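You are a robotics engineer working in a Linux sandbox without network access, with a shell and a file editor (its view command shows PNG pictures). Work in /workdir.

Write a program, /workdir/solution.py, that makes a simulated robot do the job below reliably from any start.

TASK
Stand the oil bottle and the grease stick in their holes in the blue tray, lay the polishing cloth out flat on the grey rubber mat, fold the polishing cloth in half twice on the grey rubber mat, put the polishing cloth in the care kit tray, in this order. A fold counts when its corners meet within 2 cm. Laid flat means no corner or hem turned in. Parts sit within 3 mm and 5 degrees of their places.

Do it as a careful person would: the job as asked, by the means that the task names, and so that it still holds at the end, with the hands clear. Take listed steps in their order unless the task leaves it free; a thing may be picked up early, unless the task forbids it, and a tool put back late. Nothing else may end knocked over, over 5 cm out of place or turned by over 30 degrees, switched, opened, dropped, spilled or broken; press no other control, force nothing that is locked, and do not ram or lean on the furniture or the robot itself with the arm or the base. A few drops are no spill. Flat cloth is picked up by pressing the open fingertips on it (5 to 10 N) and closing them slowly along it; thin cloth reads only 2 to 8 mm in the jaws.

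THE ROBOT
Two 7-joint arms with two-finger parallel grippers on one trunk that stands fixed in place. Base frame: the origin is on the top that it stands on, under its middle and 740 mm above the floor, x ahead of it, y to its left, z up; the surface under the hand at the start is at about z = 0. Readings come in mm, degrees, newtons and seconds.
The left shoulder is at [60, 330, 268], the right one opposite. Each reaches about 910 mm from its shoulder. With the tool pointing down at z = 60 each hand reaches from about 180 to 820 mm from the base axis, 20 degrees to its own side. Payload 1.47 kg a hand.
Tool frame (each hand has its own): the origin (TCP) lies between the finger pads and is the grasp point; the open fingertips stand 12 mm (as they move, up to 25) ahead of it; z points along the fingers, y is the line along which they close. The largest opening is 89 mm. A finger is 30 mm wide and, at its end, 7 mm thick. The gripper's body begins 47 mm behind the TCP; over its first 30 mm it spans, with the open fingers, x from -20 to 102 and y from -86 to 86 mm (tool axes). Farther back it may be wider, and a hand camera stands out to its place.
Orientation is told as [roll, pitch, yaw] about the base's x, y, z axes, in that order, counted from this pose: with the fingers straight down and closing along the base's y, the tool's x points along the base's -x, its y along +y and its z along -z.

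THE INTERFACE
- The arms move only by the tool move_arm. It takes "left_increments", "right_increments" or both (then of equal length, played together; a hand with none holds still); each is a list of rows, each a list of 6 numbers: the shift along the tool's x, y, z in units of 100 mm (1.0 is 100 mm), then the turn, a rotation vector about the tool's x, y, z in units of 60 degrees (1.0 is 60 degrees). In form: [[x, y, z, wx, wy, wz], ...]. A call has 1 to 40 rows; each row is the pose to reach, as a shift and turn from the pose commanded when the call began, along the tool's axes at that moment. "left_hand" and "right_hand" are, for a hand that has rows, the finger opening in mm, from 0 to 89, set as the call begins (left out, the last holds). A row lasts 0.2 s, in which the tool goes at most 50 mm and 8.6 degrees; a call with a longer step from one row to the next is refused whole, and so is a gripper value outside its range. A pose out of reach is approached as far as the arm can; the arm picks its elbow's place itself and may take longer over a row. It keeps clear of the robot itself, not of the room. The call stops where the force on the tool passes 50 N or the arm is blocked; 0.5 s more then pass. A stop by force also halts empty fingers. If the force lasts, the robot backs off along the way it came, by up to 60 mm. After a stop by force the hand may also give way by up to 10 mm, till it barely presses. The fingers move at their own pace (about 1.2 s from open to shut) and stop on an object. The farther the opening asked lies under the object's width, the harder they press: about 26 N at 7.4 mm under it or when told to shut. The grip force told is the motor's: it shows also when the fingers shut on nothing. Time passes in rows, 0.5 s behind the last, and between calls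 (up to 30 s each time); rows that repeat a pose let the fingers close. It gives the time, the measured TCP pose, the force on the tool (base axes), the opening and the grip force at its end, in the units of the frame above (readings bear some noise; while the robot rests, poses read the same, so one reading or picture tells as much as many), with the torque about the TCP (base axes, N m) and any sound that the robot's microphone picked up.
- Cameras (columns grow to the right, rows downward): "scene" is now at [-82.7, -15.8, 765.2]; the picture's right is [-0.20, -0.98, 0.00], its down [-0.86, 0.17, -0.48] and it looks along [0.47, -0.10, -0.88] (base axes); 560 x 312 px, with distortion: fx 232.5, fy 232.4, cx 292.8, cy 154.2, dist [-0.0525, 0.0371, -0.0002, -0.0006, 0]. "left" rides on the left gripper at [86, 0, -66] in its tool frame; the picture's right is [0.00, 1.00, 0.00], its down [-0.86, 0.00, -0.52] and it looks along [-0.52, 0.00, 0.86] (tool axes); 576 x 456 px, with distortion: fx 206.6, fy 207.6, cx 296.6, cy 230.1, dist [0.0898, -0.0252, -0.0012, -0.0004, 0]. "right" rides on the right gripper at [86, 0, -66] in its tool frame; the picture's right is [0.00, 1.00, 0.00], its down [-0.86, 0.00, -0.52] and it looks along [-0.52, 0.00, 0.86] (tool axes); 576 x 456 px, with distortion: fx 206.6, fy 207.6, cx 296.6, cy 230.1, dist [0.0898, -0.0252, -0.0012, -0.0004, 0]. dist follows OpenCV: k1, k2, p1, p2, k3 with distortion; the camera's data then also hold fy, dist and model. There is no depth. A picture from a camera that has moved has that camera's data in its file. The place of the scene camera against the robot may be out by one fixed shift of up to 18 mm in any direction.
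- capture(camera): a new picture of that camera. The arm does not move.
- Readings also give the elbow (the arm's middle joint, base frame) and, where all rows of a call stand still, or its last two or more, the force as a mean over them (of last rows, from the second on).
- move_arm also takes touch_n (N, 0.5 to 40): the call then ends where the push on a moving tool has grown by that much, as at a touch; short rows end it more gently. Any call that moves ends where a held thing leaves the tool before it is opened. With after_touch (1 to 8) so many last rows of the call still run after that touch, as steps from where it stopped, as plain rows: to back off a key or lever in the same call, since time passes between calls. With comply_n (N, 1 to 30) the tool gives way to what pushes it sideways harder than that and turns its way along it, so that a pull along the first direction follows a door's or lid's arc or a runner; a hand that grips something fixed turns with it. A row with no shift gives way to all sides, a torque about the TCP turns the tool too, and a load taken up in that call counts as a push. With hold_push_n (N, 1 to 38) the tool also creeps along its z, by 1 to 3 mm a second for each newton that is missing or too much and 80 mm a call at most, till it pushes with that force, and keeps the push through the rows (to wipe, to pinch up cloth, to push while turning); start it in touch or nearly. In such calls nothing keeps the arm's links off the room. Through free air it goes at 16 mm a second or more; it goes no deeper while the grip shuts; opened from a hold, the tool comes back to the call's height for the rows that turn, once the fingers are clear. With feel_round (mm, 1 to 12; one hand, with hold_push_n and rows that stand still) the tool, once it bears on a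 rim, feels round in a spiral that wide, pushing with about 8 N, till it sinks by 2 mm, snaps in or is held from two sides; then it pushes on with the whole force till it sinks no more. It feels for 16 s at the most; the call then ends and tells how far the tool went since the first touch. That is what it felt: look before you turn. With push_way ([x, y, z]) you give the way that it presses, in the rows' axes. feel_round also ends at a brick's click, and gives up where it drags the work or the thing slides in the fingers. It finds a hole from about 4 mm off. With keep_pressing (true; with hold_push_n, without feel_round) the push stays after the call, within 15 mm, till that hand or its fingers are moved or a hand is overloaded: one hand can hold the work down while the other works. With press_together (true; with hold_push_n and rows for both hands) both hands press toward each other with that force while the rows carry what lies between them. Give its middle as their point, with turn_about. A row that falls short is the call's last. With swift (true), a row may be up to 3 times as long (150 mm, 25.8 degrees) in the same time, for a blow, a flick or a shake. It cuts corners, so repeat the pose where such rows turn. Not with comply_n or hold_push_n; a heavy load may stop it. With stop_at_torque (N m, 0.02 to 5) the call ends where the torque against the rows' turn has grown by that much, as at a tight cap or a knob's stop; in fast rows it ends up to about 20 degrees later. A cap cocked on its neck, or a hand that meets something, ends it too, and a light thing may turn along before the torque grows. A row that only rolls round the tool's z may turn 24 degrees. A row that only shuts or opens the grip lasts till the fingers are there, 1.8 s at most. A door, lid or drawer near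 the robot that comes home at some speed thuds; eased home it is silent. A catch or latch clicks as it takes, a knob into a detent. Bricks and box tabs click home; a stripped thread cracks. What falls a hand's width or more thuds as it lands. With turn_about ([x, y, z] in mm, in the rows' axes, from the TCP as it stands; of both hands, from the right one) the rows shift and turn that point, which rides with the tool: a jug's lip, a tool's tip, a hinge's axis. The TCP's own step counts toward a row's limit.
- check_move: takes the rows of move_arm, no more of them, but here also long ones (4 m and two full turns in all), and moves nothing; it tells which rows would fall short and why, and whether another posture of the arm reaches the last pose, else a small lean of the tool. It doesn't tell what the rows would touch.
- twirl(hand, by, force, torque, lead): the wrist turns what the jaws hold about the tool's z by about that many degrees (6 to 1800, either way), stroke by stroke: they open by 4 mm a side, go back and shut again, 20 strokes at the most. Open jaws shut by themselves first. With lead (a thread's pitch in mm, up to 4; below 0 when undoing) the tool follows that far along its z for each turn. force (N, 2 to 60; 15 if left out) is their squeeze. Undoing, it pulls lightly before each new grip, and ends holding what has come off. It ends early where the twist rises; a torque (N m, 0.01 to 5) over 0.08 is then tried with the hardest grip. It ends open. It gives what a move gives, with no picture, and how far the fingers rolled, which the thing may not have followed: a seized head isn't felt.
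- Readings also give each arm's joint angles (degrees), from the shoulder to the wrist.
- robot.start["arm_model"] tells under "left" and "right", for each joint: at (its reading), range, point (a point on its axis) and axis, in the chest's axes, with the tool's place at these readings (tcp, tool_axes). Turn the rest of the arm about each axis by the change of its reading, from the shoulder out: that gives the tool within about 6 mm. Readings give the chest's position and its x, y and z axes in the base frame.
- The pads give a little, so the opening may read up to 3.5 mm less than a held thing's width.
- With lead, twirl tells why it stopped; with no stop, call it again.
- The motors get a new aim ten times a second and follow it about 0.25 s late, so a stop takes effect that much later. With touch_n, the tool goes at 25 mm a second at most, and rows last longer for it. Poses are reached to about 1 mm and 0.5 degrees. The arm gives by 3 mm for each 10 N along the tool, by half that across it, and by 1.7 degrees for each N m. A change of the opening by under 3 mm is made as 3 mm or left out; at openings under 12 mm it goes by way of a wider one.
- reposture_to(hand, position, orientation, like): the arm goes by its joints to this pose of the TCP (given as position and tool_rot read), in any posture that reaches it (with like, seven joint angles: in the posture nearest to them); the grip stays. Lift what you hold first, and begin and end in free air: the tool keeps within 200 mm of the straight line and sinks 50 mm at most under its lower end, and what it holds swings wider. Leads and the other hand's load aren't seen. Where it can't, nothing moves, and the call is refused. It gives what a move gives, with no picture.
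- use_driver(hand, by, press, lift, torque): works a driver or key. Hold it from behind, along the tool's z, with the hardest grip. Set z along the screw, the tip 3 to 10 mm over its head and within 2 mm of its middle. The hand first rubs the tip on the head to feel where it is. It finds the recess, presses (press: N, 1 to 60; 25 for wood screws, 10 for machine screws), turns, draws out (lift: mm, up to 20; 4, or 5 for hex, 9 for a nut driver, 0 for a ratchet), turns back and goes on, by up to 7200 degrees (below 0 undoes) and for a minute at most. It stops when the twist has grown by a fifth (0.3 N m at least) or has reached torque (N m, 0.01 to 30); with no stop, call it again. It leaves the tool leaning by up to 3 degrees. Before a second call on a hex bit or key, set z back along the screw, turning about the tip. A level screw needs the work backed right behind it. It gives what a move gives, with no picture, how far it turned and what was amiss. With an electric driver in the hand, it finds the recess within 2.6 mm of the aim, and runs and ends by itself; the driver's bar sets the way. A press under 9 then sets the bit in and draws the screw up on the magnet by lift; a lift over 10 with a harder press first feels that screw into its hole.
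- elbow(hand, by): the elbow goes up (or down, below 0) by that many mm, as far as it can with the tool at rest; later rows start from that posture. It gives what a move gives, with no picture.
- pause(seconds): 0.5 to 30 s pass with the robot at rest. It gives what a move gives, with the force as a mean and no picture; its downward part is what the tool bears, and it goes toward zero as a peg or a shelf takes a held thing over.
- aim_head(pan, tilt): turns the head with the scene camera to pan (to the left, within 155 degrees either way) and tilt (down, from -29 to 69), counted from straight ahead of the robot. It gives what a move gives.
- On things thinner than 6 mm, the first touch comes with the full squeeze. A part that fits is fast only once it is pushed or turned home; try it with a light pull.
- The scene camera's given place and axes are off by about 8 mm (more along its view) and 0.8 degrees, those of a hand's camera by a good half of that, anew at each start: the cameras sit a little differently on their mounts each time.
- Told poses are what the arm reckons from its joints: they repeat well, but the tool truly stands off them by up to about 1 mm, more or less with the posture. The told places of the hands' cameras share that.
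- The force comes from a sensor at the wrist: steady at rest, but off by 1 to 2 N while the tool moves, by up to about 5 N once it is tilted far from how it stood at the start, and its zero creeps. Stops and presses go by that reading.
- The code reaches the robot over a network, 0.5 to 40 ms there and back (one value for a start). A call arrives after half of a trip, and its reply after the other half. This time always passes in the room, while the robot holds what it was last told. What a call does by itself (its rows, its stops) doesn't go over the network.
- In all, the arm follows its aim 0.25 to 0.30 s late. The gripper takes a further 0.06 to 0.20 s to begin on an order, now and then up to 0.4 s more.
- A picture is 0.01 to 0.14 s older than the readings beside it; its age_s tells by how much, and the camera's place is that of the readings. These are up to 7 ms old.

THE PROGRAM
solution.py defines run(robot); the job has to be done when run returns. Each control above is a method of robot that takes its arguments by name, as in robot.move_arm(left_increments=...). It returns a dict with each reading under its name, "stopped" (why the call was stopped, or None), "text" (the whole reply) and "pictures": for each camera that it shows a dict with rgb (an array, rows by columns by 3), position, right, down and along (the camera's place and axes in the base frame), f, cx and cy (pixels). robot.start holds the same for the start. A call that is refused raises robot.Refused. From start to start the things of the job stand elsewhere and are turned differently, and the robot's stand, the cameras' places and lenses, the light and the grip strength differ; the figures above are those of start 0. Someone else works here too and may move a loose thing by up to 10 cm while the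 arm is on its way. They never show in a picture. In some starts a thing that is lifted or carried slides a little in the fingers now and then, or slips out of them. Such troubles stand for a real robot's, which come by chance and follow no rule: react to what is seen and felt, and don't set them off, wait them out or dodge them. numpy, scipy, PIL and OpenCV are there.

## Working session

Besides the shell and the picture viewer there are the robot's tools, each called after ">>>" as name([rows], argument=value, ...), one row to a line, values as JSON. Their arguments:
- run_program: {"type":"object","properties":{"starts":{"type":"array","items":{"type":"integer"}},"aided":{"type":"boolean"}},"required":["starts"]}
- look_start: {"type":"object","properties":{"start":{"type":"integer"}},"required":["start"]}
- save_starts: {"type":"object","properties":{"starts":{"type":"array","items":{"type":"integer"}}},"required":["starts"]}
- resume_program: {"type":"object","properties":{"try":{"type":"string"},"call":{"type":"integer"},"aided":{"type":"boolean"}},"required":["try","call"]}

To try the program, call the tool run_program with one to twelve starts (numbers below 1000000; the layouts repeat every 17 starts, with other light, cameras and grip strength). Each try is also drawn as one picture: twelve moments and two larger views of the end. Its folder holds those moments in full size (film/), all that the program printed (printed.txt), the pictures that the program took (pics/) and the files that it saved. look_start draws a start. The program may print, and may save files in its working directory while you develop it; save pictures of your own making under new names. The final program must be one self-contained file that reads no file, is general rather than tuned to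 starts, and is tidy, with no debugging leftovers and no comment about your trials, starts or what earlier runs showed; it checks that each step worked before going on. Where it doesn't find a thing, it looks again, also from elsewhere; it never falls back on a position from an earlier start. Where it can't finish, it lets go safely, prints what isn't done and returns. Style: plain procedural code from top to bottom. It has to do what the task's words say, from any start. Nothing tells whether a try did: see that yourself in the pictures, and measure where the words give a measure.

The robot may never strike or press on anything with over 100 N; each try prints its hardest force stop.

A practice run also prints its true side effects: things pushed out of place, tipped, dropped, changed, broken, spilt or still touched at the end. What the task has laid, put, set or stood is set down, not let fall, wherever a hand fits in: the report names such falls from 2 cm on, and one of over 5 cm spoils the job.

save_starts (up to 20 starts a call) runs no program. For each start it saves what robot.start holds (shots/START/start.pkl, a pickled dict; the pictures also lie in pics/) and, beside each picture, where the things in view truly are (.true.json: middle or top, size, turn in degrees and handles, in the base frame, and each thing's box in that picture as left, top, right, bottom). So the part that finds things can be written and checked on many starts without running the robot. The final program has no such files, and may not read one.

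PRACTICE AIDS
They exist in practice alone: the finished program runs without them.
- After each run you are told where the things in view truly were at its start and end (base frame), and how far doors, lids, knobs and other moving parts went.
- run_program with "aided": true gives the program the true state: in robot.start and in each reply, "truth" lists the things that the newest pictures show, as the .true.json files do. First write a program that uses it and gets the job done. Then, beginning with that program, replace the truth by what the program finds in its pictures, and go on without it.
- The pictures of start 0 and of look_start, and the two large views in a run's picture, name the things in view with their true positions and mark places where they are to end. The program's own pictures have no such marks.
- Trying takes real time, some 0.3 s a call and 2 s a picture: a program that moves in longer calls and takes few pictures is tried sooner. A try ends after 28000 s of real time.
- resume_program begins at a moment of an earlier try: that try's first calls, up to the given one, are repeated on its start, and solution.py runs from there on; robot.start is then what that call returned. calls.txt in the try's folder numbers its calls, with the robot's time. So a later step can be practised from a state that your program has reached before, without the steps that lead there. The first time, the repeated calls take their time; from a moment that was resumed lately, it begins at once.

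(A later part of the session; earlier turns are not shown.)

View /workdir/tmp/b.png

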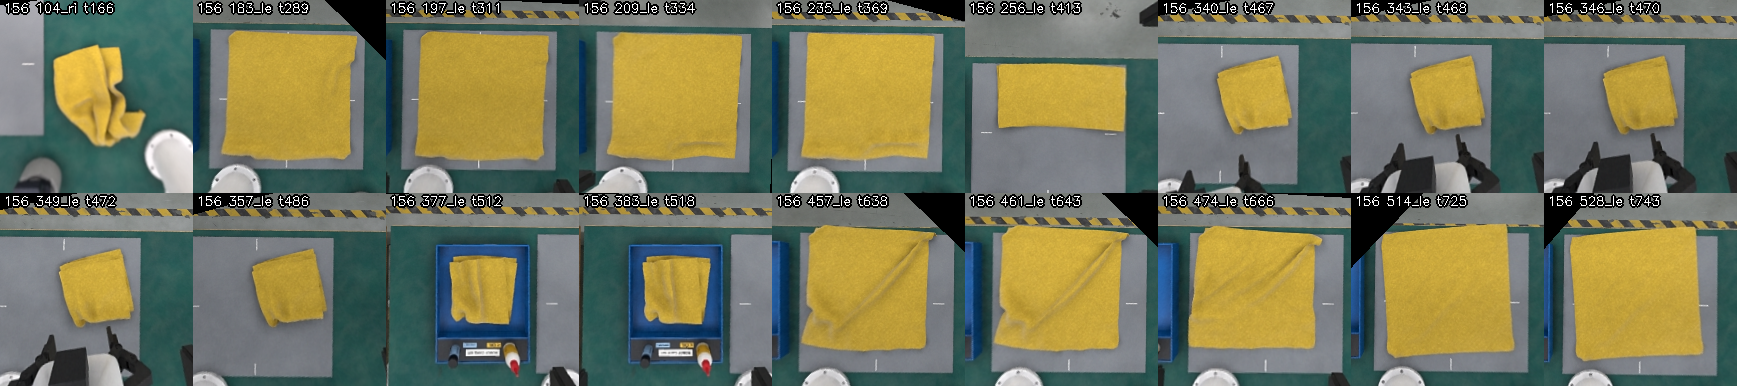

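```bash
cd /workdir; wc -l src/*.py; cat src/p3_cloth.py
```

```text
  405 src/p0_head.py
  504 src/p1_sight.py
  195 src/p2_parts.py
  524 src/p3_cloth.py
  314 src/p4_fold.py
   47 src/p5_run.py
 1989 total


# ---------------------------------------------------------------- pinching and carrying cloth

def fingertips(hand):
    p, R = pose_of(hand)
    return p + TIP * R[:, 2]


def yaw_now(hand):
    return yaw_and_lean(hand, *pose_of(hand))[0]


def tips_ahead(gap):
    return np.interp(gap, (0, 25, 40, 55, 70, 89), (24.6, 25.3, 24.4, 22.1, 18.8, 12.3))


def load_of(hand):
    """The force in N and the torque in N mm on a hand, in its tool's axes."""
    return np.array([reading(hand, "contact_force"), np.multiply(reading(hand, "torque"), 1000)]) @ pose_of(hand)[1]


def evening_roll(hand):
    """The roll that makes the two fingertips of a pressing hand bear alike. One that bears little slides over cloth."""
    force, torque = load_of(hand) - G["unloaded"][hand]
    gap = reading(hand, "finger_gap")
    moment = torque[0] + tips_ahead(gap) * force[1]
    return moment * (0.0012 + 0.8 / (gap / 2 + 3.5) ** 2) if gap > 5 else 0


def press(paths, gap=None, starts=None):
    stopped = play(paths, gap, starts, hold_push_n=PUSH)
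    if stopped and ("limit" in stopped or "blocked" in stopped):
        raise RuntimeError("the arm was stopped: " + stopped)


def work_pressed(paths, gap=None, most=0.3):
    """Go on pressing, and take each hand from the first of its poses through the others."""
    rolls = {hand: turn((np.clip(evening_roll(hand), -most, most), 0, 0)) for hand in paths}
    press({hand: [(p, R @ rolls[hand]) for p, R in poses[1:]] for hand, poses in paths.items()}, gap,
          {hand: poses[0] for hand, poses in paths.items()})


def press_on(hands):
    """From just above the cloth, press on it with both fingertips of each hand."""
    G["unloaded"] = {hand: load_of(hand) for hand in hands}
    for _ in range(3):
        press({hand: [pose_of(hand)] * 6 for hand in hands})
        if min(G["unloaded"][hand][0, 2] - load_of(hand)[0, 2] for hand in hands) > PUSH / 2:
            break
    else:
        raise RuntimeError("the fingertips met nothing to press on")
    for _ in range(3):
        if max(abs(evening_roll(hand)) for hand in hands) < 0.25:
            break
        work_pressed({hand: [pose_of(hand)] * 3 for hand in hands}, most=0.8)


def jaws_pose(hand, grip, depth, gap, z, stack=0):
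    """Fingers astride an edge, with their tips at height z and the inner one a depth inside it, whatever the gap.

    The outer finger is held lower by the stack under the inner one.
    """
    edge, inward, yaw = grip
    tilt = leaning(inward, np.degrees(np.arctan2(stack, max(gap, 12) + 7)))
    pitched = (tool(yaw) @ turn((0, pitch, 0)) for pitch in sorted(range(-32, 33, 4), key=abs))
    R = tilt @ min(pitched, key=lambda R: overreach(hand, at(edge + depth / 2 * inward, MAT_Z + TIP), R, 10))
    return at(edge + (depth - max(gap, 3) / 2) * inward, z) - tips_ahead(gap) * R[:, 2], R


def press_and_slide(grips, stances, above, stacks):
    """Come down on the cloth, and work the fingers through stances: each the inner one's depth, and the gap."""
    move({hand: [jaws_pose(hand, grip, *stances[0], ground_height(grip[0] + stances[0][0] * grip[1]) + above + rise, stacks[hand])
                 for rise in (45, 16, 0)] for hand, grip in grips.items()}, step=25, rest=2)
    press_on(grips)
    for before, after in itertools.pairwise(np.array(stances, float)):
        work_pressed({hand: [jaws_pose(hand, grip, *stance, 0, stacks[hand]) for stance in (before, (before + after) / 2, after)]
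                      for hand, grip in grips.items()}, after[1])


def take_up(hands):
    """Lift what has been pinched a little. The arms spring back from pressing, and longer moves are true again."""
    G["holding"].update(dict.fromkeys(hands, 1.0))
    lifted = {hand: [shifted(hand, 14 * UP)] for hand in hands}
    try:
        move(lifted, rest=1)
    except RuntimeError:
        check_hold()
        move(lifted, step=5, rest=1)


def hover_for_pinch(grips, stances=PINCH):
    travel({hand: jaws_pose(hand, grip, *stances[0], 90) for hand, grip in grips.items()}, grip=stances[0][1], rest=1, exact=False)


def on_one_level(picture, grip, depth, gap):
    """A grip on an edge that is still there, moved inward until its outer finger has no step to climb."""
    edge, inward, yaw = grip
    inside, outside = (colour(picture, "yellow", at(edge + np.outer(run, inward), MAT_Z)) for run in ((25, 35, 45), (-15, -22, -30)))
    if inside.max() < 0.5 or outside.min() > 0.5 and beyond_mat(edge) < -10:
        raise RuntimeError("the cloth is no longer where it was")
    for shift in range(0, 60, 3):
        finger = edge + (shift + depth - gap - 4) * inward + np.outer((-8, 8), way(bearing(inward) + 90))
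        table = sum(colour(picture, name, at(finger - 8 * inward, 0)) for name in ("green", "yellow")) > 0.5
        if np.where(table | (beyond_mat(finger) < 0), ground_height(finger), -1).max() >= ground_height(edge + (shift + depth) * inward):
            return edge + shift * inward, inward, yaw
    raise RuntimeError("there is no room for a finger beside the cloth")


def close_on(grips, picture_of, above, stack=LAYER, stances=PINCH):
    """Pinch the cloth at each hand's (edge, inward, yaw), if the pictures show its edge there."""
    level = {hand: on_one_level(picture_of[hand], grip, *stances[0]) for hand, grip in grips.items()}
    # A grip that has moved far inward has both of its fingers on the cloth.
    press_and_slide(level, stances, above, {hand: stack * (length(level[hand][0] - grips[hand][0]) < 13) for hand in grips})
    G["inward"].update({hand: bearing(inward) - yaw for hand, (_, inward, yaw) in grips.items()})
    take_up(grips)


def pinch_corners(grips):
    """Take a corner with each hand, after a close look at it."""
    hover_for_pinch(grips)
    pictures = {hand: capture(hand) for hand in grips}
    for hand, (corner, inward, yaw) in grips.items():
        seen = tip_near(pictures[hand], corner, inward, 25)
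        grips[hand] = (corner if seen is None else seen, inward, yaw)
    close_on(grips, pictures, 8)


def smooth(grips, stances=SMOOTH):
    """Press the outer finger on the cloth just inside its edge, and draw it outward."""
    travel({hand: jaws_pose(hand, grip, *stances[0], 58) for hand, grip in grips.items()}, grip=stances[0][1], rest=1, exact=False)
    press_and_slide(grips, stances, 10, dict.fromkeys(grips, 0))
    move({hand: [shifted(hand, 60 * UP)] for hand in grips})


def landing(hand, spot, shift):
    """The cost and the poses of bringing shut fingertips down on a spot, aslant in the direction of a shift."""
    tip = at(spot, ground_height(spot))
    yaw = best_yaw(hand, [tip], [bearing(shift) + 90])
    p, R = tip_pose(hand, tip, yaw)
    poses = [(p + at(-back * unit(shift), height + 15 * length(R[:2, 2])), R) for back, height in LANDING]
    return strain(hand, tip) + yaw_cost(hand, [tip], [yaw]), poses


def stroke(strokes):
    """Press each hand's shut fingertips on its spot of the cloth, and draw them along its shift."""
    ways = {hand: landing(hand, *strokes[hand])[1] for hand in strokes}
    travel({hand: poses[0] for hand, poses in ways.items()}, grip=0, rest=1, exact=False)
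    move({hand: poses[1:] for hand, poses in ways.items()}, step=15, rest=1)
    press_on(strokes)
    shares = np.r_[np.linspace(0, 1, 2 + int(max(length(shift) for _, shift in strokes.values()) / 4)), 1]
    work_pressed({hand: [shifted(hand, at(share * shift, 0)) for share in shares] for hand, (_, shift) in strokes.items()})
    move({hand: [shifted(hand, 60 * UP)] for hand in strokes})


def grip_now(hand):
    """The edge that a hand holds, as it will lie when it is flat again."""
    inward = way(yaw_now(hand) + G["inward"][hand])
    return fingertips(hand)[:2] - (PINCH[-1][0] - 1.5) * inward, inward, yaw_now(hand)


def set_free(hands):
    """Let the held corners spring open, and smooth them down."""
    grips = {hand: grip_now(hand) for hand in hands}
    release(hands, 45)
    smooth(grips)


def poses_along(hand, tips, yaws):
    """Poses for the fingertips' way on from where they are; the wrist stops short of its travel's ends."""
    turns = [wrist_turn(hand, p, yaw) for p, yaw in zip([fingertips(hand), *tips], [yaw_now(hand), *yaws])]
    turns = np.clip(np.unwrap(turns, period=360)[1:], 10, 350)
    return [tip_pose(hand, tip, azimuth(hand, tip) + SIDE[hand] * turned) for tip, turned in zip(tips, turns)]


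def way_along(profile, origin, body):
    return [at(origin + s * body, MAT_Z + z) for s, z in profile]


def hem_between(left, right):
    """A line between the hands: its middle, the bearing that it faces and its width."""
    return (left + right) / 2, wrap(bearing(left - right) - 90), length((left - right)[:2])


def hem_ends(hand, middles, facings, width):
    return [middle + at(SIDE[hand] * width / 2 * way(facing + 90), 0) for middle, facing in zip(middles, facings)]


def hem_cost(middles, facing, width):
    """How awkward it is to carry a hem through these places; the arms must not come to cross."""
    ends = {hand: hem_ends(hand, middles, [facing] * len(middles), width) for hand in HANDS}
    cost = (facing / 15) ** 2 + 3 * max(abs(facing) - 60, 0)
    for hand in HANDS:
        strains = [strain(hand, tip) for tip in ends[hand]]
        cost += max(strains) + strains[-1] + 2 * max(10 - beyond_tray(ends[hand]).min(), 0)
    return cost


def carry_hem(middles, facing=None, width=None, step=30, **options):
    """Carry what both hands hold through these places. It turns and widens on the way to the first."""
    start, facing_now, width_now = hem_between(*map(fingertips, HANDS))
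    turned = 0 if facing is None else wrap(facing - facing_now)
    shares = np.linspace(0, 1, int(abs(turned) / 15) + 2)[1:]
    middles = [start + share * (middles[0] - start) for share in shares] + list(middles[1:])
    turns = turned * np.r_[shares, np.ones(len(middles) - len(shares))]
    ends = {hand: hem_ends(hand, middles, facing_now + turns, width or width_now) for hand in HANDS}
    return move({hand: poses_along(hand, ends[hand], yaw_now(hand) + turns) for hand in HANDS}, step=step, **options)


def plan_hem(ends, middles, facing):
    """The cost and the grips of taking a hem by its corners and carrying it through these places.

    The cloth's body lies to the left of the way from the first end to the second.
    """
    body = way(bearing(ends[1] - ends[0]) + 90)
    corners = dict(zip(HANDS, sorted(ends, key=lambda end: -end[1])))
    middle, facing_now, width = hem_between(*corners.values())
    width -= CLOTH - FLAT_WIDTH
    cost = hem_cost([at(middle + 30 * body, MAT_Z)], facing_now, width) + abs(facing - facing_now) / 10
    grips = {}
    for hand, corner in corners.items():
        outward = SIDE[hand] * way(facing_now + 90)
        inward, yaw = unit(body - outward), bearing(-outward - body)
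        tips = [at(corner + 30 * inward, MAT_Z), *hem_ends(hand, middles, [facing] * len(middles), width)]
        yaws = yaw + np.r_[0, np.full(len(middles), facing - facing_now)]
        # The cameras go on the outside where they can.
        costs = [yaw_cost(hand, tips, yaws), yaw_cost(hand, tips, yaws + 180) + 20]
        grips[hand] = (corner, inward, yaw + 180 * np.argmin(costs))
        pitch = np.degrees(length(jaws_pose(hand, grips[hand], *PINCH[0], MAT_Z)[1][:2, 2]))
        cost += min(costs) + strain(hand, tips[0]) + 4 * pitch
    return cost + hem_cost(middles, facing, width), grips


def side_of(ends):
    """Whether the cloth's body lies ahead of this hem (1) or behind it (-1)."""
    return 1 if ends[0][1] > ends[1][1] else -1


def lift_hem(body, slack):
    """Peel the cloth off the table, rising toward its body so as not to drag it."""
    middle, _, width = hem_between(*map(fingertips, HANDS))
    carry_hem(way_along([(20, 45), (50, 130), (110, 320)], middle[:2], body), width=max(width - slack, min(width, APART)), step=40)


def stretch():
    """Draw the hands apart, in front of the robot, until the cloth between them is taut. Gives their distance."""
    middle = at(np.mean([G["shoulder"][hand] for hand in HANDS], 0)[:2] + (340, 0), 340)
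    carry_hem([middle], 0, rest=2)
    if not carry_hem([middle], 0, 470, step=5, touch_n=3):
        raise RuntimeError("the cloth did not come taut")
    move({hand: [pose_of(hand)] for hand in HANDS}, rest=1)
    return hem_between(*map(fingertips, HANDS))[2] - 8


def square_hands(side, width):
    """Turn each hand to suit a corner of the hem that they hold, with the cloth's body on this side of it."""
    carry_hem([hem_between(*map(fingertips, HANDS))[0]], width=width - 30)
    move({hand: poses_along(hand, [fingertips(hand)], [bearing((side, -SIDE[hand])) - G["inward"][hand]]) for hand in HANDS})


# ---------------------------------------------------------------- laying the cloth out flat

def off_table(points):
    spots = at(points, 0)
    table = colour(G["survey"], "green", spots) + colour(G["survey"], "yellow", spots) > 0.5
    return np.where(table | (beyond_mat(points) < 0), 0, 60) + np.maximum(70 - beyond_tray(points), 0)


def pinch_edge(picture, outline):
    """Take the cloth by its edge, best a hand's width along a hem from a flat corner."""
    inward, unlikely = inward_of(outline, 20), np.full(len(outline), 40.0)
    for tip, sign, run in itertools.product(tips_of(picture, outline), (1, -1), range(80, 130)):
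        k = (tip["index"] + sign * run) % len(outline)
        unlikely[k] = min(unlikely[k], tip["fault"] + 3 * max(run - length(outline[k] - tip["place"]), 0) + abs(run - 105) / 5)
    unlikely += np.abs(bends(outline)) / 5 + G["dice"].uniform(0, 6, len(outline))

    def grip(hand, k, slant):
        closing = way(bearing(inward[k]) + slant)
        return outline[k], closing, best_yaw(hand, [at(outline[k], 0)], [bearing(closing) + 90])

    def cost(choice):
        hand, k, _ = choice
        tip = at(outline[k] + 30 * inward[k], MAT_Z)
        return (unlikely[k] + 1.5 * strain(hand, tip) + yaw_cost(hand, [tip], [grip(*choice)[2]])
                + off_table(outline[[k]] - 15 * inward[k])[0] / 2 - 4 * SIDE[hand])
    hand, k, slant = min(itertools.product(HANDS, range(0, len(outline), 10), (-28, 28)), key=cost)
    grips = {hand: grip(hand, k, slant)}
    hover_for_pinch(grips)
    close_on(grips, {hand: capture(hand)}, 20)


def pinch_top(outline):
    """Take only the top layer of folded cloth, off its middle."""
    box = box_of(outline)
    spots = [box.mean(0) + share @ (box[1:3] - box[:2]) for share in itertools.product((-0.22, 0.22), (-0.1, 0.1))]
    hand, spot = min(itertools.product(HANDS, spots), key=lambda choice: strain(choice[0], at(choice[1], MAT_Z)) + G["dice"].uniform(0, 3))
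    along = bearing(box[1] - box[0])
    grips = {hand: (spot - 15 * way(along), way(along), 0, best_yaw(hand, [at(spot, 0)], [along]) - along)}
    travel({hand: ridge_pose(grips[hand], RIDGE_GAPS[0], 70)}, grip=RIDGE_GAPS[0])
    press_down(grips, RIDGE_GAPS[0], 20)
    close_ridge(grips)
    take_up(grips)


def drag_out(hand):
    """Let the cloth hang from one hand and trail it out, so that a corner comes to lie at its far end."""
    def cost(choice):
        end, body = choice[0], way(SIDE[hand] * choice[1])
        tails = end + np.outer((0, 250, 350, 450), body)
        return (sum(strain(hand, tip) for tip in way_along(DRAG[::3], end, body)) + off_table(tails).sum()
                + sum(strain(OTHER[hand], at(tail, MAT_Z)) for tail in tails[1:])
                + abs(choice[1] + 90) / 5 + length(tails[2] - G["mat"][0]) / 20)
    end, angle = min(itertools.product(grid(G["mat"][0], 240, 40).reshape(-1, 2), range(-135, -44, 15)), key=cost)
    body = way(SIDE[hand] * angle)
    tips = [at(fingertips(hand), 300)] + way_along(DRAG, end, body)
    move({hand: [tip_pose(hand, tips[0], yaw_now(hand))]
          + [tip_pose(hand, tip, azimuth(hand, tip) + SIDE[hand] * 150) for tip in tips[1:]]}, step=35)
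    return end + 300 * body


def pinch_tip(hand, near, score):
    """Look at the cloth about a place and take the tip that scores best. The other hand lets go if it is in the way."""
    picture, outline = look_at_cloth(hand, near, 240)
    tips = [] if outline is None else tips_of(picture, outline)
    if not tips:
        raise RuntimeError("no corner of the cloth was seen")
    free = [tip for tip in tips if length(tip["place"] + 30 * tip["inward"] - fingertips(OTHER[hand])[:2]) > APART - 25]
    if not free:
        release([OTHER[hand]], 50)
    best = max(free or tips, key=lambda tip: score(tip["place"]) - min(tip["fault"], 30))
    corner, inward = best["place"], best["inward"]
    pinch_corners({hand: (corner, inward, best_yaw(hand, [at(corner + 30 * inward, 0)], [bearing(inward) + 90]))})
    return inward


def trail_out(width):
    """Lay what hangs between the hands toward the robot, with its lowest tip on the mat."""
    def cost(choice):
        end, facing = choice
        lowest = end + np.outer((200, 310), way(facing))
        return (hem_cost(way_along(TRAIL[::3], end, way(facing)), facing, width)
                + off_table(lowest).sum() + np.clip(beyond_mat(lowest) + 40, 0, 60).sum() / 3
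                + sum(strain(hand, at(lowest[1], MAT_Z)) for hand in HANDS))
    end, facing = min(itertools.product(grid(G["mat"][0], 240, 40).reshape(-1, 2), range(-60, 61, 20)), key=cost)
    carry_hem(way_along(TRAIL, end, way(facing)), facing, width)
    return end, way(facing)


def hem_fouling(middle, facing, width):
    """By how much the hem of hanging cloth comes too near the foot of an arm."""
    hem = middle[:2] + np.outer(np.linspace(-0.5, 0.5, 15), width * way(facing + 90))
    return max(110 - min(length(hem - G["shoulder"][hand][:2]).min() for hand in HANDS), 0)


def plan_lay(side, width):
    """The cost, way and facing of the best lay on the mat, with the body ahead of the hem (1) or behind it (-1)."""
    middle, angle = G["mat"]
    plans = []
    for facing, shift, beyond, lay in itertools.product(wrap(angle + np.arange(0, 360, 90)), (-30, 0, 30), (0, 30, -30), LAYS):
        end = middle + shift * way(angle) - side * (width / 2 - 8 + beyond) * way(facing)
        middles = way_along(lay, end, side * way(facing))
        cost = hem_cost(middles[::3], facing, width) + 2 * hem_fouling(middles[0], facing, CLOTH)
        plans.append((cost + abs(shift) / 2.5 + abs(beyond) - lay[0][0] / 4, middles, facing))
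    return min(plans, key=lambda plan: plan[0])


def lay_flat(side, width):
    _, middles, facing = plan_lay(side, width)
    carry_hem(middles[:1], facing, width, rest=3)
    carry_hem(middles[1:], facing, width)
    G["cloth"], G["last hem"] = G["mat"][0], middles[-1][:2]
    set_free(HANDS)


def shake_out(picture, outline):
    """From any heap, get to two neighbouring corners: what hangs lowest is a corner."""
    folded = 0.8 * area(box_of(outline)) < area(outline) < 0.62 * CLOTH ** 2
    if folded and (beyond_mat(outline).max() < 30 or in_bay(outline)):
        pinch_top(outline)
    else:
        pinch_edge(picture, outline)
    G["cloth"] = None
    for _ in range(6):
        if len(G["holding"]) == 1:
            older, = G["holding"]
            tail, held = drag_out(older), fingertips(older)[:2]
            pinch_tip(OTHER[older], tail, lambda tip: length(tip - held))
            if older in G["holding"]:
                lift_hem(np.zeros(2), 30)
                width = stretch()
            continue
        end, body = trail_out(width)
        held = fingertips(OTHER[older])[:2]
        release([older], 50)
        inward = pinch_tip(older, end + 170 * body, lambda tip: (tip - end) @ body - max(270 - length(tip - held), 0))
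        older = OTHER[older]
        if older in G["holding"]:
            ahead = way(hem_between(*map(fingertips, HANDS))[1])
            side = np.sign(inward @ ahead)
            lift_hem(side * ahead, 30)
            width = stretch()
            if 240 < width < 320:
                square_hands(side, width)
                return lay_flat(side, stretch())
    raise RuntimeError("no two neighbouring corners were found")


def plan_relay(picture, outline):
    """The grips and the side of the best hem that looks whole and flat, or None.

    A hem that is turned in looks much the same, and stays so in the fingers: the one held last has to wait its turn.
    """
    plans = []
    for a, b in itertools.permutations(tips_of(picture, outline), 2):
        ends = np.array([a["place"], b["place"]])
        edge = np.roll(outline, -a["index"], 0)[:(b["index"] - a["index"]) % len(outline)]
        crooked = np.abs(local(edge, ends[0], bearing(ends[1] - ends[0]))[:, 1]).max()
        short = abs(length(ends[1] - ends[0]) - CLOTH)
        if short < 35 and crooked < 25 and max(a["fault"], b["fault"]) < 25 and abs(ends[1, 1] - ends[0, 1]) > 110:
            side = side_of(ends)
            _, middles, facing = plan_lay(side, FLAT_WIDTH)
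            cost, grips = plan_hem(ends, middles[::3], facing)
            cost += 250 * (G["last hem"] is not None and length(ends.mean(0) - G["last hem"]) < 90)
            plans.append((cost / 4 + short + crooked + a["fault"] + b["fault"] + G["dice"].uniform(0, 8), grips, side))
    if plans:
        travel({})
    for _, grips, side in sorted(plans, key=lambda plan: plan[0]):
        if in_reach({hand: [jaws_pose(hand, grip, *PINCH[0], z) for z in (CLEAR, MAT_Z)] for hand, grip in grips.items()}):
            return grips, side
    return None


def lay_again(grips, side):
    pinch_corners(grips)
    lift_hem(side * way(hem_between(*map(fingertips, HANDS))[1]), 5)
    lay_flat(side, stretch())


def smooth_corner(corner, inward):
    """Look closely at a corner from the side, and stroke it out if it is bent. True if it then lies flat."""
    def cost(choice):
        return strain(choice[0], spot) + yaw_cost(choice[0], [spot], [choice[1]])
    spot = at(corner + 30 * inward, MAT_Z)
    hand, yaw = choice = min(itertools.product(HANDS, bearing(inward) + np.array([-90, 90])), key=cost)
    if cost(choice) > 50:
        return corner_seen(look_down(hand, corner + 60 * inward, 240), corner, inward)[1] < 15
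    for stances in (SMOOTH, SMOOTH_LONG, SMOOTH, None):
        travel({hand: tip_pose(hand, at(corner + 15 * inward - 20 * way(yaw), 80), yaw)}, grip=89, exact=False)
        corner, fault = corner_seen(capture(hand), corner, inward)
        if fault < 6 or stances is None:
            return fault < 10
        smooth({hand: (corner, inward, yaw)}, stances)


def slack_lines(outline):
    """The lines across nearly flat cloth that are too short, worst first: each its slack, and the strokes that draw them out."""
    box = box_of(outline)
    if area(outline) < 0.84 * CLOTH ** 2 or np.abs(sides_of(box) - CLOTH).max() > 35:
        return []
    lines = []
    for k, share in itertools.product((0, 1), (0.13, 0.31, 0.5, 0.69, 0.87)):
        origin, along, size = box[k] + share * (box[k - 1] - box[k]), unit(box[k + 1] - box[k]), sides_of(box)[k]
        run, aside = local(outline, origin, bearing(along)).T
        dents = [depth[(np.abs(aside) < 10) & (depth < 60)] for depth in (run, size - run)]
        if min(map(len, dents)):
            dents = np.array([np.median(dent) for dent in dents])
            short = CLOTH + 3 - size + dents.sum()
            pulls = short * (dents + 2) / (dents + 2).sum() + 3
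            ends = [(origin + (dents[0] + 14) * along, -pulls[0] * along), (origin + (size - dents[1] - 14) * along, pulls[1] * along)]
            if short > 6:
                # Near a corner the fingers may come down on the wrinkle itself.
                lines.append((short * (1 if 0.2 < share < 0.8 else 0.7), ends))
    return sorted(lines, key=lambda line: -line[0])


def share_out(ends):
    """Which hand makes which of two strokes, or None if they cannot be made."""
    plans = []
    for strokes in (dict(zip(HANDS, ends)), dict(zip(HANDS, ends[::-1]))):
        costs, ways = zip(*(landing(hand, *strokes[hand]) for hand in HANDS))
        crossing = sum(SIDE[hand] * -azimuth(hand, strokes[hand][0]) for hand in HANDS) / 20
        plans.append((max(costs) + crossing + arms_crowding({hand: poses[-1] for hand, poses in zip(HANDS, ways)}), strokes, ways))
    cost, strokes, ways = min(plans, key=lambda plan: plan[0])
    return strokes if cost < 48 and in_reach({hand: poses[::4] for hand, poses in zip(HANDS, ways)}) else None


def pull_out():
    """Draw the slack out of the cloth for as long as that helps. Gives the last picture and outline."""
    before = np.inf
    while True:
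        picture, outline = find_cloth()
        lines = slack_lines(outline)
        slack = sum(short for short, _ in lines)
        strokes = slack < before - 4 and next(filter(None, (share_out(ends) for _, ends in lines)), None)
        if not strokes:
            return picture, outline
        worked(1, stroke, strokes)
        before = slack


def lies_spread(corners):
    """Whether these are the corners of the whole cloth on the mat. It may overhang where an arm's foot leaves no room."""
    overhang = 16 + max(110 - min(beyond_mat(G["shoulder"][hand]) for hand in HANDS), 0) / 4
    return corners is not None and np.abs(sides_of(corners) - CLOTH - 3).max() < 12 and beyond_mat(corners).max() < overhang


def flatten():
    relays = 0
    while True:
        picture, outline = pull_out()
        corners = corners_of(outline)
        if lies_spread(corners):
            if all(smooth_corner(corner, unit(corners.mean(0) - corner)) for corner in corners):
                G["folds"] = 0
                return
            picture, outline = find_cloth()
        if G["reading"]["t"] > PATIENCE:
            raise TimeoutError("the cloth would not lie flat")
        plan = relays < 3 and area(outline) > 0.6 * CLOTH ** 2 and plan_relay(picture, outline)
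        relays = relays + 1 if plan else 0
        if plan:
            lay_again(*plan)
        else:
            shake_out(picture, outline)
```

```bash
cd /workdir; cat src/p5_run.py; cat dev/ed.py
```

```text
# ---------------------------------------------------------------- the job

def begin(robot):
    cameras = HANDS + ("scene",)
    G.update({"robot": robot, "reading": robot.start, "holding": {}, "stowed": {}, "tray": None, "hole end": None,
              "cloth": None, "last hem": None, "inward": {}, "folds": None, "dice": np.random.default_rng(0),
              "mount": {c: np.zeros(6) for c in cameras}, "gain": {c: np.ones(3) for c in cameras},
              "shoulder": {h: np.add(robot.start["chest position"], robot.start["arm_model"][h]["point"][1]) for h in HANDS}})


def see_to_cloth():
    """Go on from as many folds as the cloth is known to have."""
    if G["folds"] is None:
        flatten()
    if G["folds"] == 0:
        fold(1)
    if G["folds"] == 1:
        fold(2)
        even_out()
    stow_cloth()


def worked(tries, step, *arguments):
    for _ in range(tries):
        try:
            step(*arguments)
            return True
        except TimeoutError as trouble:
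            print("Giving up:", trouble)
            break
        except Exception as trouble:
            print("Trouble at %.0f s: %s" % (G["reading"]["t"], trouble))
            let_go()
    return False


def run(robot):
    begin(robot)
    steps = [("finding the mat", 3, find_mat), *(("standing the %s in its hole" % name, 6, stow_part, name) for name in PARTS),
             ("flattening, folding and stowing the cloth", 30, see_to_cloth)]
    for k, (_, *step) in enumerate(steps):
        if not worked(*step):
            print("Not done:", "; ".join(step[0] for step in steps[k:]))
            break
    worked(2, travel, {})
def sub(f,a,b):
    f='/workdir/src/'+f if not f.startswith('/') else f
    s=open(f).read(); assert s.count(a)==1,(f,a,s.count(a)); open(f,'w').write(s.replace(a,b))
def cut(f,a,b,new):
    f='/workdir/src/'+f
    s=open(f).read(); i=s.index(a); j=s.index(b,i) if b else len(s); open(f,'w').write(s[:i]+new+s[j:])
```

```bash
cd /workdir; cat src/p4_fold.py
```

```text
# ---------------------------------------------------------------- lifting the cloth by a fold line
# The fingers pinch up a ridge at each end of the line. Both halves then hang from it and are trailed down together.

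def ridge_pose(grip, gap, z):
    """Fingers astride a fold line, with the outer edges of their tips at its end. A pitch lifts the inner edges."""
    end, inward, pitch, flip = grip
    tilt = leaning(inward, pitch)
    R = tilt @ tool(bearing(inward) + flip)
    return at(end, z + 30 * max(-way(pitch)[1], 0)) + 15 * tilt @ at(inward, 0) - tips_ahead(gap) * R[:, 2], R


def stations_of(middle, turned, lay, end, body, roll):
    """The places and turns of a held fold line's middle, from the pinch to the end of the lay."""
    places = way_along(lay, end, body)
    if roll:
        places[-1][2] = MAT_Z + 4 + 25 * way(roll)[1]
    top = at(middle, places[0][2])
    turns = [leaning(body, share * roll) @ turn(share * turned * UP) for share in (0.33, 0.67, 1)]
    return ([(at(middle, MAT_Z), np.eye(3)), (top, np.eye(3))]
            + [(top + share * (places[0] - top), T) for share, T in zip((0.33, 0.67), turns)]
            + [(place, turns[-1]) for place in places])


def course_of(pose, stations):
    return [(place + T @ (pose[0] - stations[0][0]), T @ pose[1]) for place, T in stations]


def course_cost(hand, course):
    """How far poses are out of reach, or too near the last joint's ends or what the hand must not touch."""
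    tips = [p + TIP * R[:, 2] for p, R in course]
    yaws = [bearing(-R[:, 0]) for _, R in course]
    return 3 * max(overreach(hand, *pose, 20) for pose in course) + max(nearness(hand, tip) for tip in tips) + yaw_cost(hand, tips, yaws)


def arms_crowding(poses):
    """By how much one hand's wrist comes too near the other arm, seen from above."""
    wrists = {hand: (p - 247 * R[:, 2])[:2] for hand, (p, R) in poses.items()}
    arms = {hand: np.linspace(G["shoulder"][hand][:2], wrists[hand], 12) for hand in HANDS}
    return max(190 - min(length(arms[hand] - wrists[OTHER[hand]]).min() for hand in HANDS), 0)


def pitches_for(inward, loose):
    """The pitches that suit a fold line's end: on one layer, at loose hems, or on the crease of a fold."""
    return (0, -14, 14) if loose is None else (20,) if inward @ loose < 0 else (8,)


def ridge_grips(ends, loose, stations=None):
    """The cost, grips and courses of the best way to pinch a fold line's ends and take it through these stations.

    Where the cloth is folded already, loose points from its crease to its hems.
    """
    grips, courses, total = {}, {}, 0
    for hand, end in ends.items():
        options, inward = [], unit(ends[OTHER[hand]] - end)
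        for pitch, flip in itertools.product(pitches_for(inward, loose), FLIPS[1 if loose is None else 2]):
            pose = ridge_pose((end, inward, pitch, flip), 0, MAT_Z)
            course = course_of(pose, stations) if stations else [pose]
            options.append((course_cost(hand, course) + abs(pitch) + flip / 10, (end, inward, pitch, flip), course))
        cost, grips[hand], courses[hand] = min(options, key=lambda option: option[0])
        total += cost
    return total + max(arms_crowding(dict(zip(courses, poses))) for poses in zip(*courses.values())), grips, courses


def sequel_cost(layers, middle, body):
    """How badly it suits the next step that a fold lies at middle, with its hems toward body."""
    if layers == 2:
        return abs(wrap(bearing(body) - bearing(-way_into_bay()))) / 3
    lines = [{hand: middle + a * SIDE[hand] * CLOTH / 4 * body for hand in HANDS} for a in (-1, 1)]
    return min(ridge_grips(ends, body)[0] + (hem_between(*ends.values())[1] / 12) ** 2 for ends in lines)


def plan_fold(lines, layers):
    """The best grips on one of these fold lines, and the stations of a lay that leaves the cloth well on the mat."""
    loose = None if layers == 1 else G["body"]
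    choices = [dict(zip(HANDS, ends)) for line in lines for ends in (line, line[::-1])]
    choices = sorted(choices, key=lambda ends: ridge_grips(ends, loose)[0])[:2]
    places = []
    for facing, side, shift in itertools.product(range(-90, 91, 15), (1, -1), grid((0, 0), 90, 30).reshape(-1, 2)):
        body, across = side * way(facing), way(facing + 90)
        middle = G["mat"][0] + shift @ [body, across]
        margin = -beyond_mat([middle + a * body * CLOTH / 4 + b * across * CLOTH / 2 / layers for a in (-1, 1) for b in (-1, 1)]).max()
        if margin > 0:
            places.append((1.5 * max(20 - margin, 0) + length(shift) / 20 + sequel_cost(layers, middle, body), facing, middle, body))
    plans = []
    for (cost, facing, middle, body), ends in itertools.product(sorted(places, key=lambda place: place[0])[:150], choices):
        centre, facing_now, _ = hem_between(*ends.values())
        for roll, lay in itertools.product(ROLLS[layers], FOLD_LAYS):
            stations = stations_of(centre, wrap(facing - facing_now), lay, middle - (CLOTH / 4 - 25) * body, body, roll)
            awkward, grips, courses = ridge_grips(ends, loose, stations)
            hem = stations[4][0][:2] + np.outer((-1, 0, 1), way(facing + 90)) * CLOTH / 2 / layers
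            awkward += 3 * max(30 - beyond_tray(hem).min(), 0) + abs(wrap(facing - facing_now)) / 10
            awkward += 2 * hem_fouling(stations[4][0], facing, CLOTH / layers)
            plans.append((cost + awkward - roll - lay[0][0] / 3, courses, grips, stations, middle, body))
    plans.sort(key=lambda plan: plan[0])
    return next((plan for plan in plans[:60] if in_reach(plan[1])), plans[0])[2:]


def hover_over(grips, gap):
    """Bring the hands over their grips from outside, so that they cannot meet on the way."""
    travel({hand: ridge_pose((grip[0] - 40 * grip[1], *grip[1:]), gap, 110) for hand, grip in grips.items()}, grip=gap, exact=False)
    move({hand: [ridge_pose(grip, gap, 42)] for hand, grip in grips.items()}, rest=1)


def hem_ahead(hand, grip, gap):
    """How far inward from a grip the cloth begins, on the worse of the two fingers' sides."""
    end, inward = grip[:2]
    steps = np.arange(-30, 30, 0.25)
    asides = np.outer((-1, 1), (gap / 2 - 7, gap / 2 + 14))[..., None, None] * way(bearing(inward) + 90)
    yellow = colour(capture(hand), "yellow", at(end + steps[:, None] * inward + asides, MAT_Z + LAYER)) > 0.5
    if yellow[..., 0].any() or not yellow.any(-1).all():
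        raise RuntimeError("the cloth is no longer where it was")
    return steps[yellow.argmax(-1)].mean(1).max()


def slid(grip, by, pitch=None):
    end, inward, own_pitch, flip = grip
    return end + by * inward, inward, own_pitch if pitch is None else pitch, flip


def press_down(grips, gap, above=10):
    move({hand: [ridge_pose(grip, gap, above + rise) for rise in (12, 0)] for hand, grip in grips.items()}, step=15, rest=2)
    press_on(grips)


def shift_pressed(grips, goals, gaps, shares):
    """While the fingers press on the cloth, take them from one set of grips and one gap to another."""
    paths = {}
    for hand, grip in grips.items():
        by, pitch = (goals[hand][0] - grip[0]) @ grip[1], goals[hand][2] - grip[2]
        paths[hand] = [ridge_pose(slid(grip, share * by, grip[2] + share * pitch), gaps[0] + share * (gaps[1] - gaps[0]), 0)
                       for share in (0, *shares)]
    work_pressed(paths, gaps[1] if gaps[1] != gaps[0] else None)
    return goals


def close_ridge(grips):
    for gaps in itertools.pairwise(RIDGE_GAPS):
        shift_pressed(grips, grips, gaps, (0.5, 1))


def bare_lower_hem(grips, hand, gap):
    """Draw the upper hem back with flat fingertips, and rock them over onto the hem below.

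    Fingers that close on the upper layer alone only drag it over the lower one.
    """
    pitch = grips[hand][2]
    grips = {**grips, hand: slid(grips[hand], hem_ahead(hand, grips[hand], gap) - 13, 0)}
    press_down(grips, gap)
    grips = shift_pressed(grips, {**grips, hand: slid(grips[hand], 14)}, (gap, gap), (0.25, 0.5, 0.75, 1, 1))
    more = hem_ahead(hand, grips[hand], gap) + 2
    if more > 14:
        raise RuntimeError("the hems do not lie together")
    grips = shift_pressed(grips, {**grips, hand: slid(grips[hand], more)}, (gap, gap), (0.5, 1))
    return shift_pressed(grips, {**grips, hand: slid(grips[hand], 0, pitch)}, (gap, gap), (0.3, 0.6, 1, 1, 1))


def lay_down(grips, stations):
    """Take the pinched fold line, a little slack, through a lay's stations. Let it go and draw the fingers out."""
    courses = {hand: course_of((pose_of(hand)[0] + at(grip[1], 0), ridge_pose(grip, 0, 0)[1]), stations) for hand, grip in grips.items()}
    take_up(grips)
    move({hand: course[1:5] for hand, course in courses.items()}, step=30, rest=2)
    move({hand: course[5:] for hand, course in courses.items()}, step=25, rest=1)
    release(grips, 36)
    away = {hand: shifted(hand, -50 * pose_of(hand)[1][:, 2]) for hand in grips}
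    move({hand: [pose, (at(pose[0], CLEAR), tool(yaw_now(hand)))] for hand, pose in away.items()}, exact=False)


def lying_as(corners, size):
    """The cloth's corners, which have to be those of a rectangle of this size."""
    if corners is None or np.abs(np.sort(sides_of(corners)) - np.repeat(size, 2) - 4).max() > 18:
        G["folds"] = None
        raise RuntimeError("the cloth does not lie as it should")
    return corners


def require_meeting(lag, most):
    """Have the cloth folded anew if its corners may be too far apart, and there is time."""
    if lag > most and G["reading"]["t"] < LAST_REFOLD:
        G["folds"] = None
        raise RuntimeError("the cloth's corners may be %.0f mm apart" % lag)
    if lag > 20:
        print("Not done: the cloth's corners are about %.0f mm apart" % lag)


def edge_middle(corners, outline, direction):
    """The middle of the cloth's side that faces a direction, and the way inward from it."""
    middles = (corners + np.roll(corners, -1, 0)) / 2
    middle = middles[np.argmax(middles @ direction)]
    inward = unit(corners.mean(0) - middle)
    depth, aside = local(outline, middle, bearing(inward)).T
    return middle + np.median(depth[(np.abs(aside) < 35) & (depth < 50)]) * inward, inward


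def fold(layers):
    """Fold the cloth in half, from one layer or from two."""
    _, outline = find_cloth()
    corners = lying_as(corners_of(outline), (CLOTH / layers, CLOTH))
    require_meeting(sides_of(corners).max() - CLOTH, 15.5)
    directions = unit(np.diff(corners[:3], axis=0)) if layers == 1 else [G["body"]]
    lines = [[edge_middle(corners, outline, a * direction)[0] for a in (1, -1)] for direction in directions]
    grips, stations, middle, body = plan_fold(lines, layers)
    hover_over(grips, RIDGE_GAPS[0])
    if layers == 1:
        grips = {hand: slid(grip, hem_ahead(hand, grip, RIDGE_GAPS[0]) + 7) for hand, grip in grips.items()}
        press_down(grips, RIDGE_GAPS[0])
    else:
        loose = max(HANDS, key=lambda hand: grips[hand][0] @ G["body"])
        grips = bare_lower_hem({**grips, OTHER[loose]: slid(grips[OTHER[loose]], 9)}, loose, RIDGE_GAPS[0])
    G["folds"] = None
    close_ridge(grips)
    lay_down(grips, stations)
    if layers == 2:
        G["loose"] = 90 * np.sign(wrap(bearing(stations[-1][1] @ at(G["body"], 0)) - bearing(body)))
    G["cloth"], G["body"], G["folds"] = middle, body, layers


# ---------------------------------------------------------------- checking that the corners meet

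def loose_corner(outline):
    """The corner of the twice folded cloth where all its hems meet, and the ways outward across them."""
    box = box_of(outline)
    body = max(unit(np.roll(box, -1, 0) - box), key=lambda side: side @ G["body"])
    axes = np.array([body, way(bearing(body) + G["loose"])])
    return box[np.argmax(box @ axes.sum(0))], axes


def hem_depth(picture, corner, out, along, z):
    """How far inside the cloth's edge the innermost hem lies at a corner. A hem shows as a faint dark line."""
    depth, slope = np.meshgrid(np.arange(-8, 40, 0.5), np.linspace(-0.25, 0.25, 11))
    run = np.arange(18, 56, 2)
    lines = corner - (depth[..., None] + slope[..., None] * run)[..., None] * out - run[:, None] * along
    inside, edge = (colour(picture, "redness", at(lines - by * out, z)) for by in (1.5, -1))
    contrast, midway = np.percentile((inside - edge) / (inside + 10), 30, axis=-1), depth + slope * run.mean()
    plain = (contrast > 0.035) & (midway > -3)
    if not plain.any():
        return 0
    return (depth + 8 * slope).flat[np.argmax(contrast * (plain & (midway > midway[plain].max() - 3)))]


def top_layer_lag(corner, axes):
    """Look closely at the loose corner: where it is, and how far the top layer stops short of it either way."""
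    spot = corner - 20 * axes.sum(0)
    picture, z = look_down(nearer_hand(spot), spot, 115), ground_height(spot) + 4 * LAYER
    outline = cloth_outline(picture, corner, 120, z)
    if outline is None or length(outline - corner).min() > 35:
        raise RuntimeError("the cloth is no longer where it was")
    corner = (outline[length(outline - corner) < 50] @ axes.T).max(0) @ axes
    return corner, np.maximum([hem_depth(picture, corner, *ways, z) for ways in (axes, axes[::-1])], 0)


def bottom_layer_lag(picture, outline):
    """How far the hidden bottom layer may stop short of the loose corner: by as much as the folded cloth is too large."""
    middle = outline.mean(0)
    return sides_of(box_of(cloth_outline(picture, middle, 200, ground_height(middle) + 4 * LAYER))).max() - (CLOTH / 2 - 3)


def even_out():
    """Stroke the top layer of the twice folded cloth out to the other corners, and see that they meet."""
    picture, outline = find_cloth()
    require_meeting(bottom_layer_lag(picture, outline), 19)
    corner, axes = loose_corner(outline)
    corner, lag = top_layer_lag(corner, axes)
    shift = np.clip(lag + (2, -2), 0, (22, 16)) @ axes
    if length(shift) > 6:
        spot = corner - (np.minimum(lag, 20) + 45) @ axes
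        stroke({min(HANDS, key=lambda hand: landing(hand, spot, shift)[0]): (spot, shift)})
        corner, lag = top_layer_lag(corner, axes)
    require_meeting(length(lag), 16)


# ---------------------------------------------------------------- putting the cloth in the tray

def bay_middle():
    return G["tray"][0] + BAY_OFFSET * way(G["tray"][1])


def way_into_bay():
    """The direction from the mat into the bay, square to one of its low walls."""
    return max((way(G["tray"][1] + angle) for angle in (90, 180, 270)), key=lambda entry: entry @ (bay_middle() - G["mat"][0]))


def in_bay(outline):
    return np.abs(local(outline, bay_middle(), G["tray"][1])).max() < BAY / 2 + 6


def draw_into_bay(outline):
    """Pinch the folded cloth at its last fold, and draw it low over the table and the tray's rim."""
    edge, inward = edge_middle(lying_as(box_of(outline), (CLOTH / 2, CLOTH / 2)), outline, -G["body"])
    heading = way_into_bay()
    end = bay_middle() + (BAY / 2 - 8 - PINCH_FOLDED[-1][0]) * heading
    steps = [step for step in DRAW if step[0] <= max((end - edge) @ heading, 0)]
    tips = [at(edge + 20 * inward, 40), *way_along(steps, end, -heading)]
    turns = np.r_[0, np.full(len(steps), wrap(bearing(-heading) - bearing(inward)))]
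    grips = {"left": (edge, inward, best_yaw("left", tips, bearing(inward) + 90 + turns))}
    hover_for_pinch(grips, PINCH_FOLDED)
    close_on(grips, {"left": capture("left")}, 16, 4 * LAYER, PINCH_FOLDED)
    G["body"] = unit(inward - heading)
    move({"left": poses_along("left", tips, yaw_now("left") + turns)}, step=20, rest=1)
    release(["left"], 45)
    move({"left": [shifted("left", 70 * UP)]})
    G["cloth"], G["body"] = bay_middle() + 20 * heading, -heading


def stow_cloth():
    for _ in range(3):
        find_tray()
        picture, outline = find_cloth()
        if in_bay(outline) and 0.2 < area(outline) / CLOTH ** 2 < 0.33:
            require_meeting(bottom_layer_lag(picture, outline), 13.5)
            return require_meeting(length(top_layer_lag(*loose_corner(outline))[1]), 15)
        draw_into_bay(outline)
    raise RuntimeError("the cloth did not come to lie in the tray")
```

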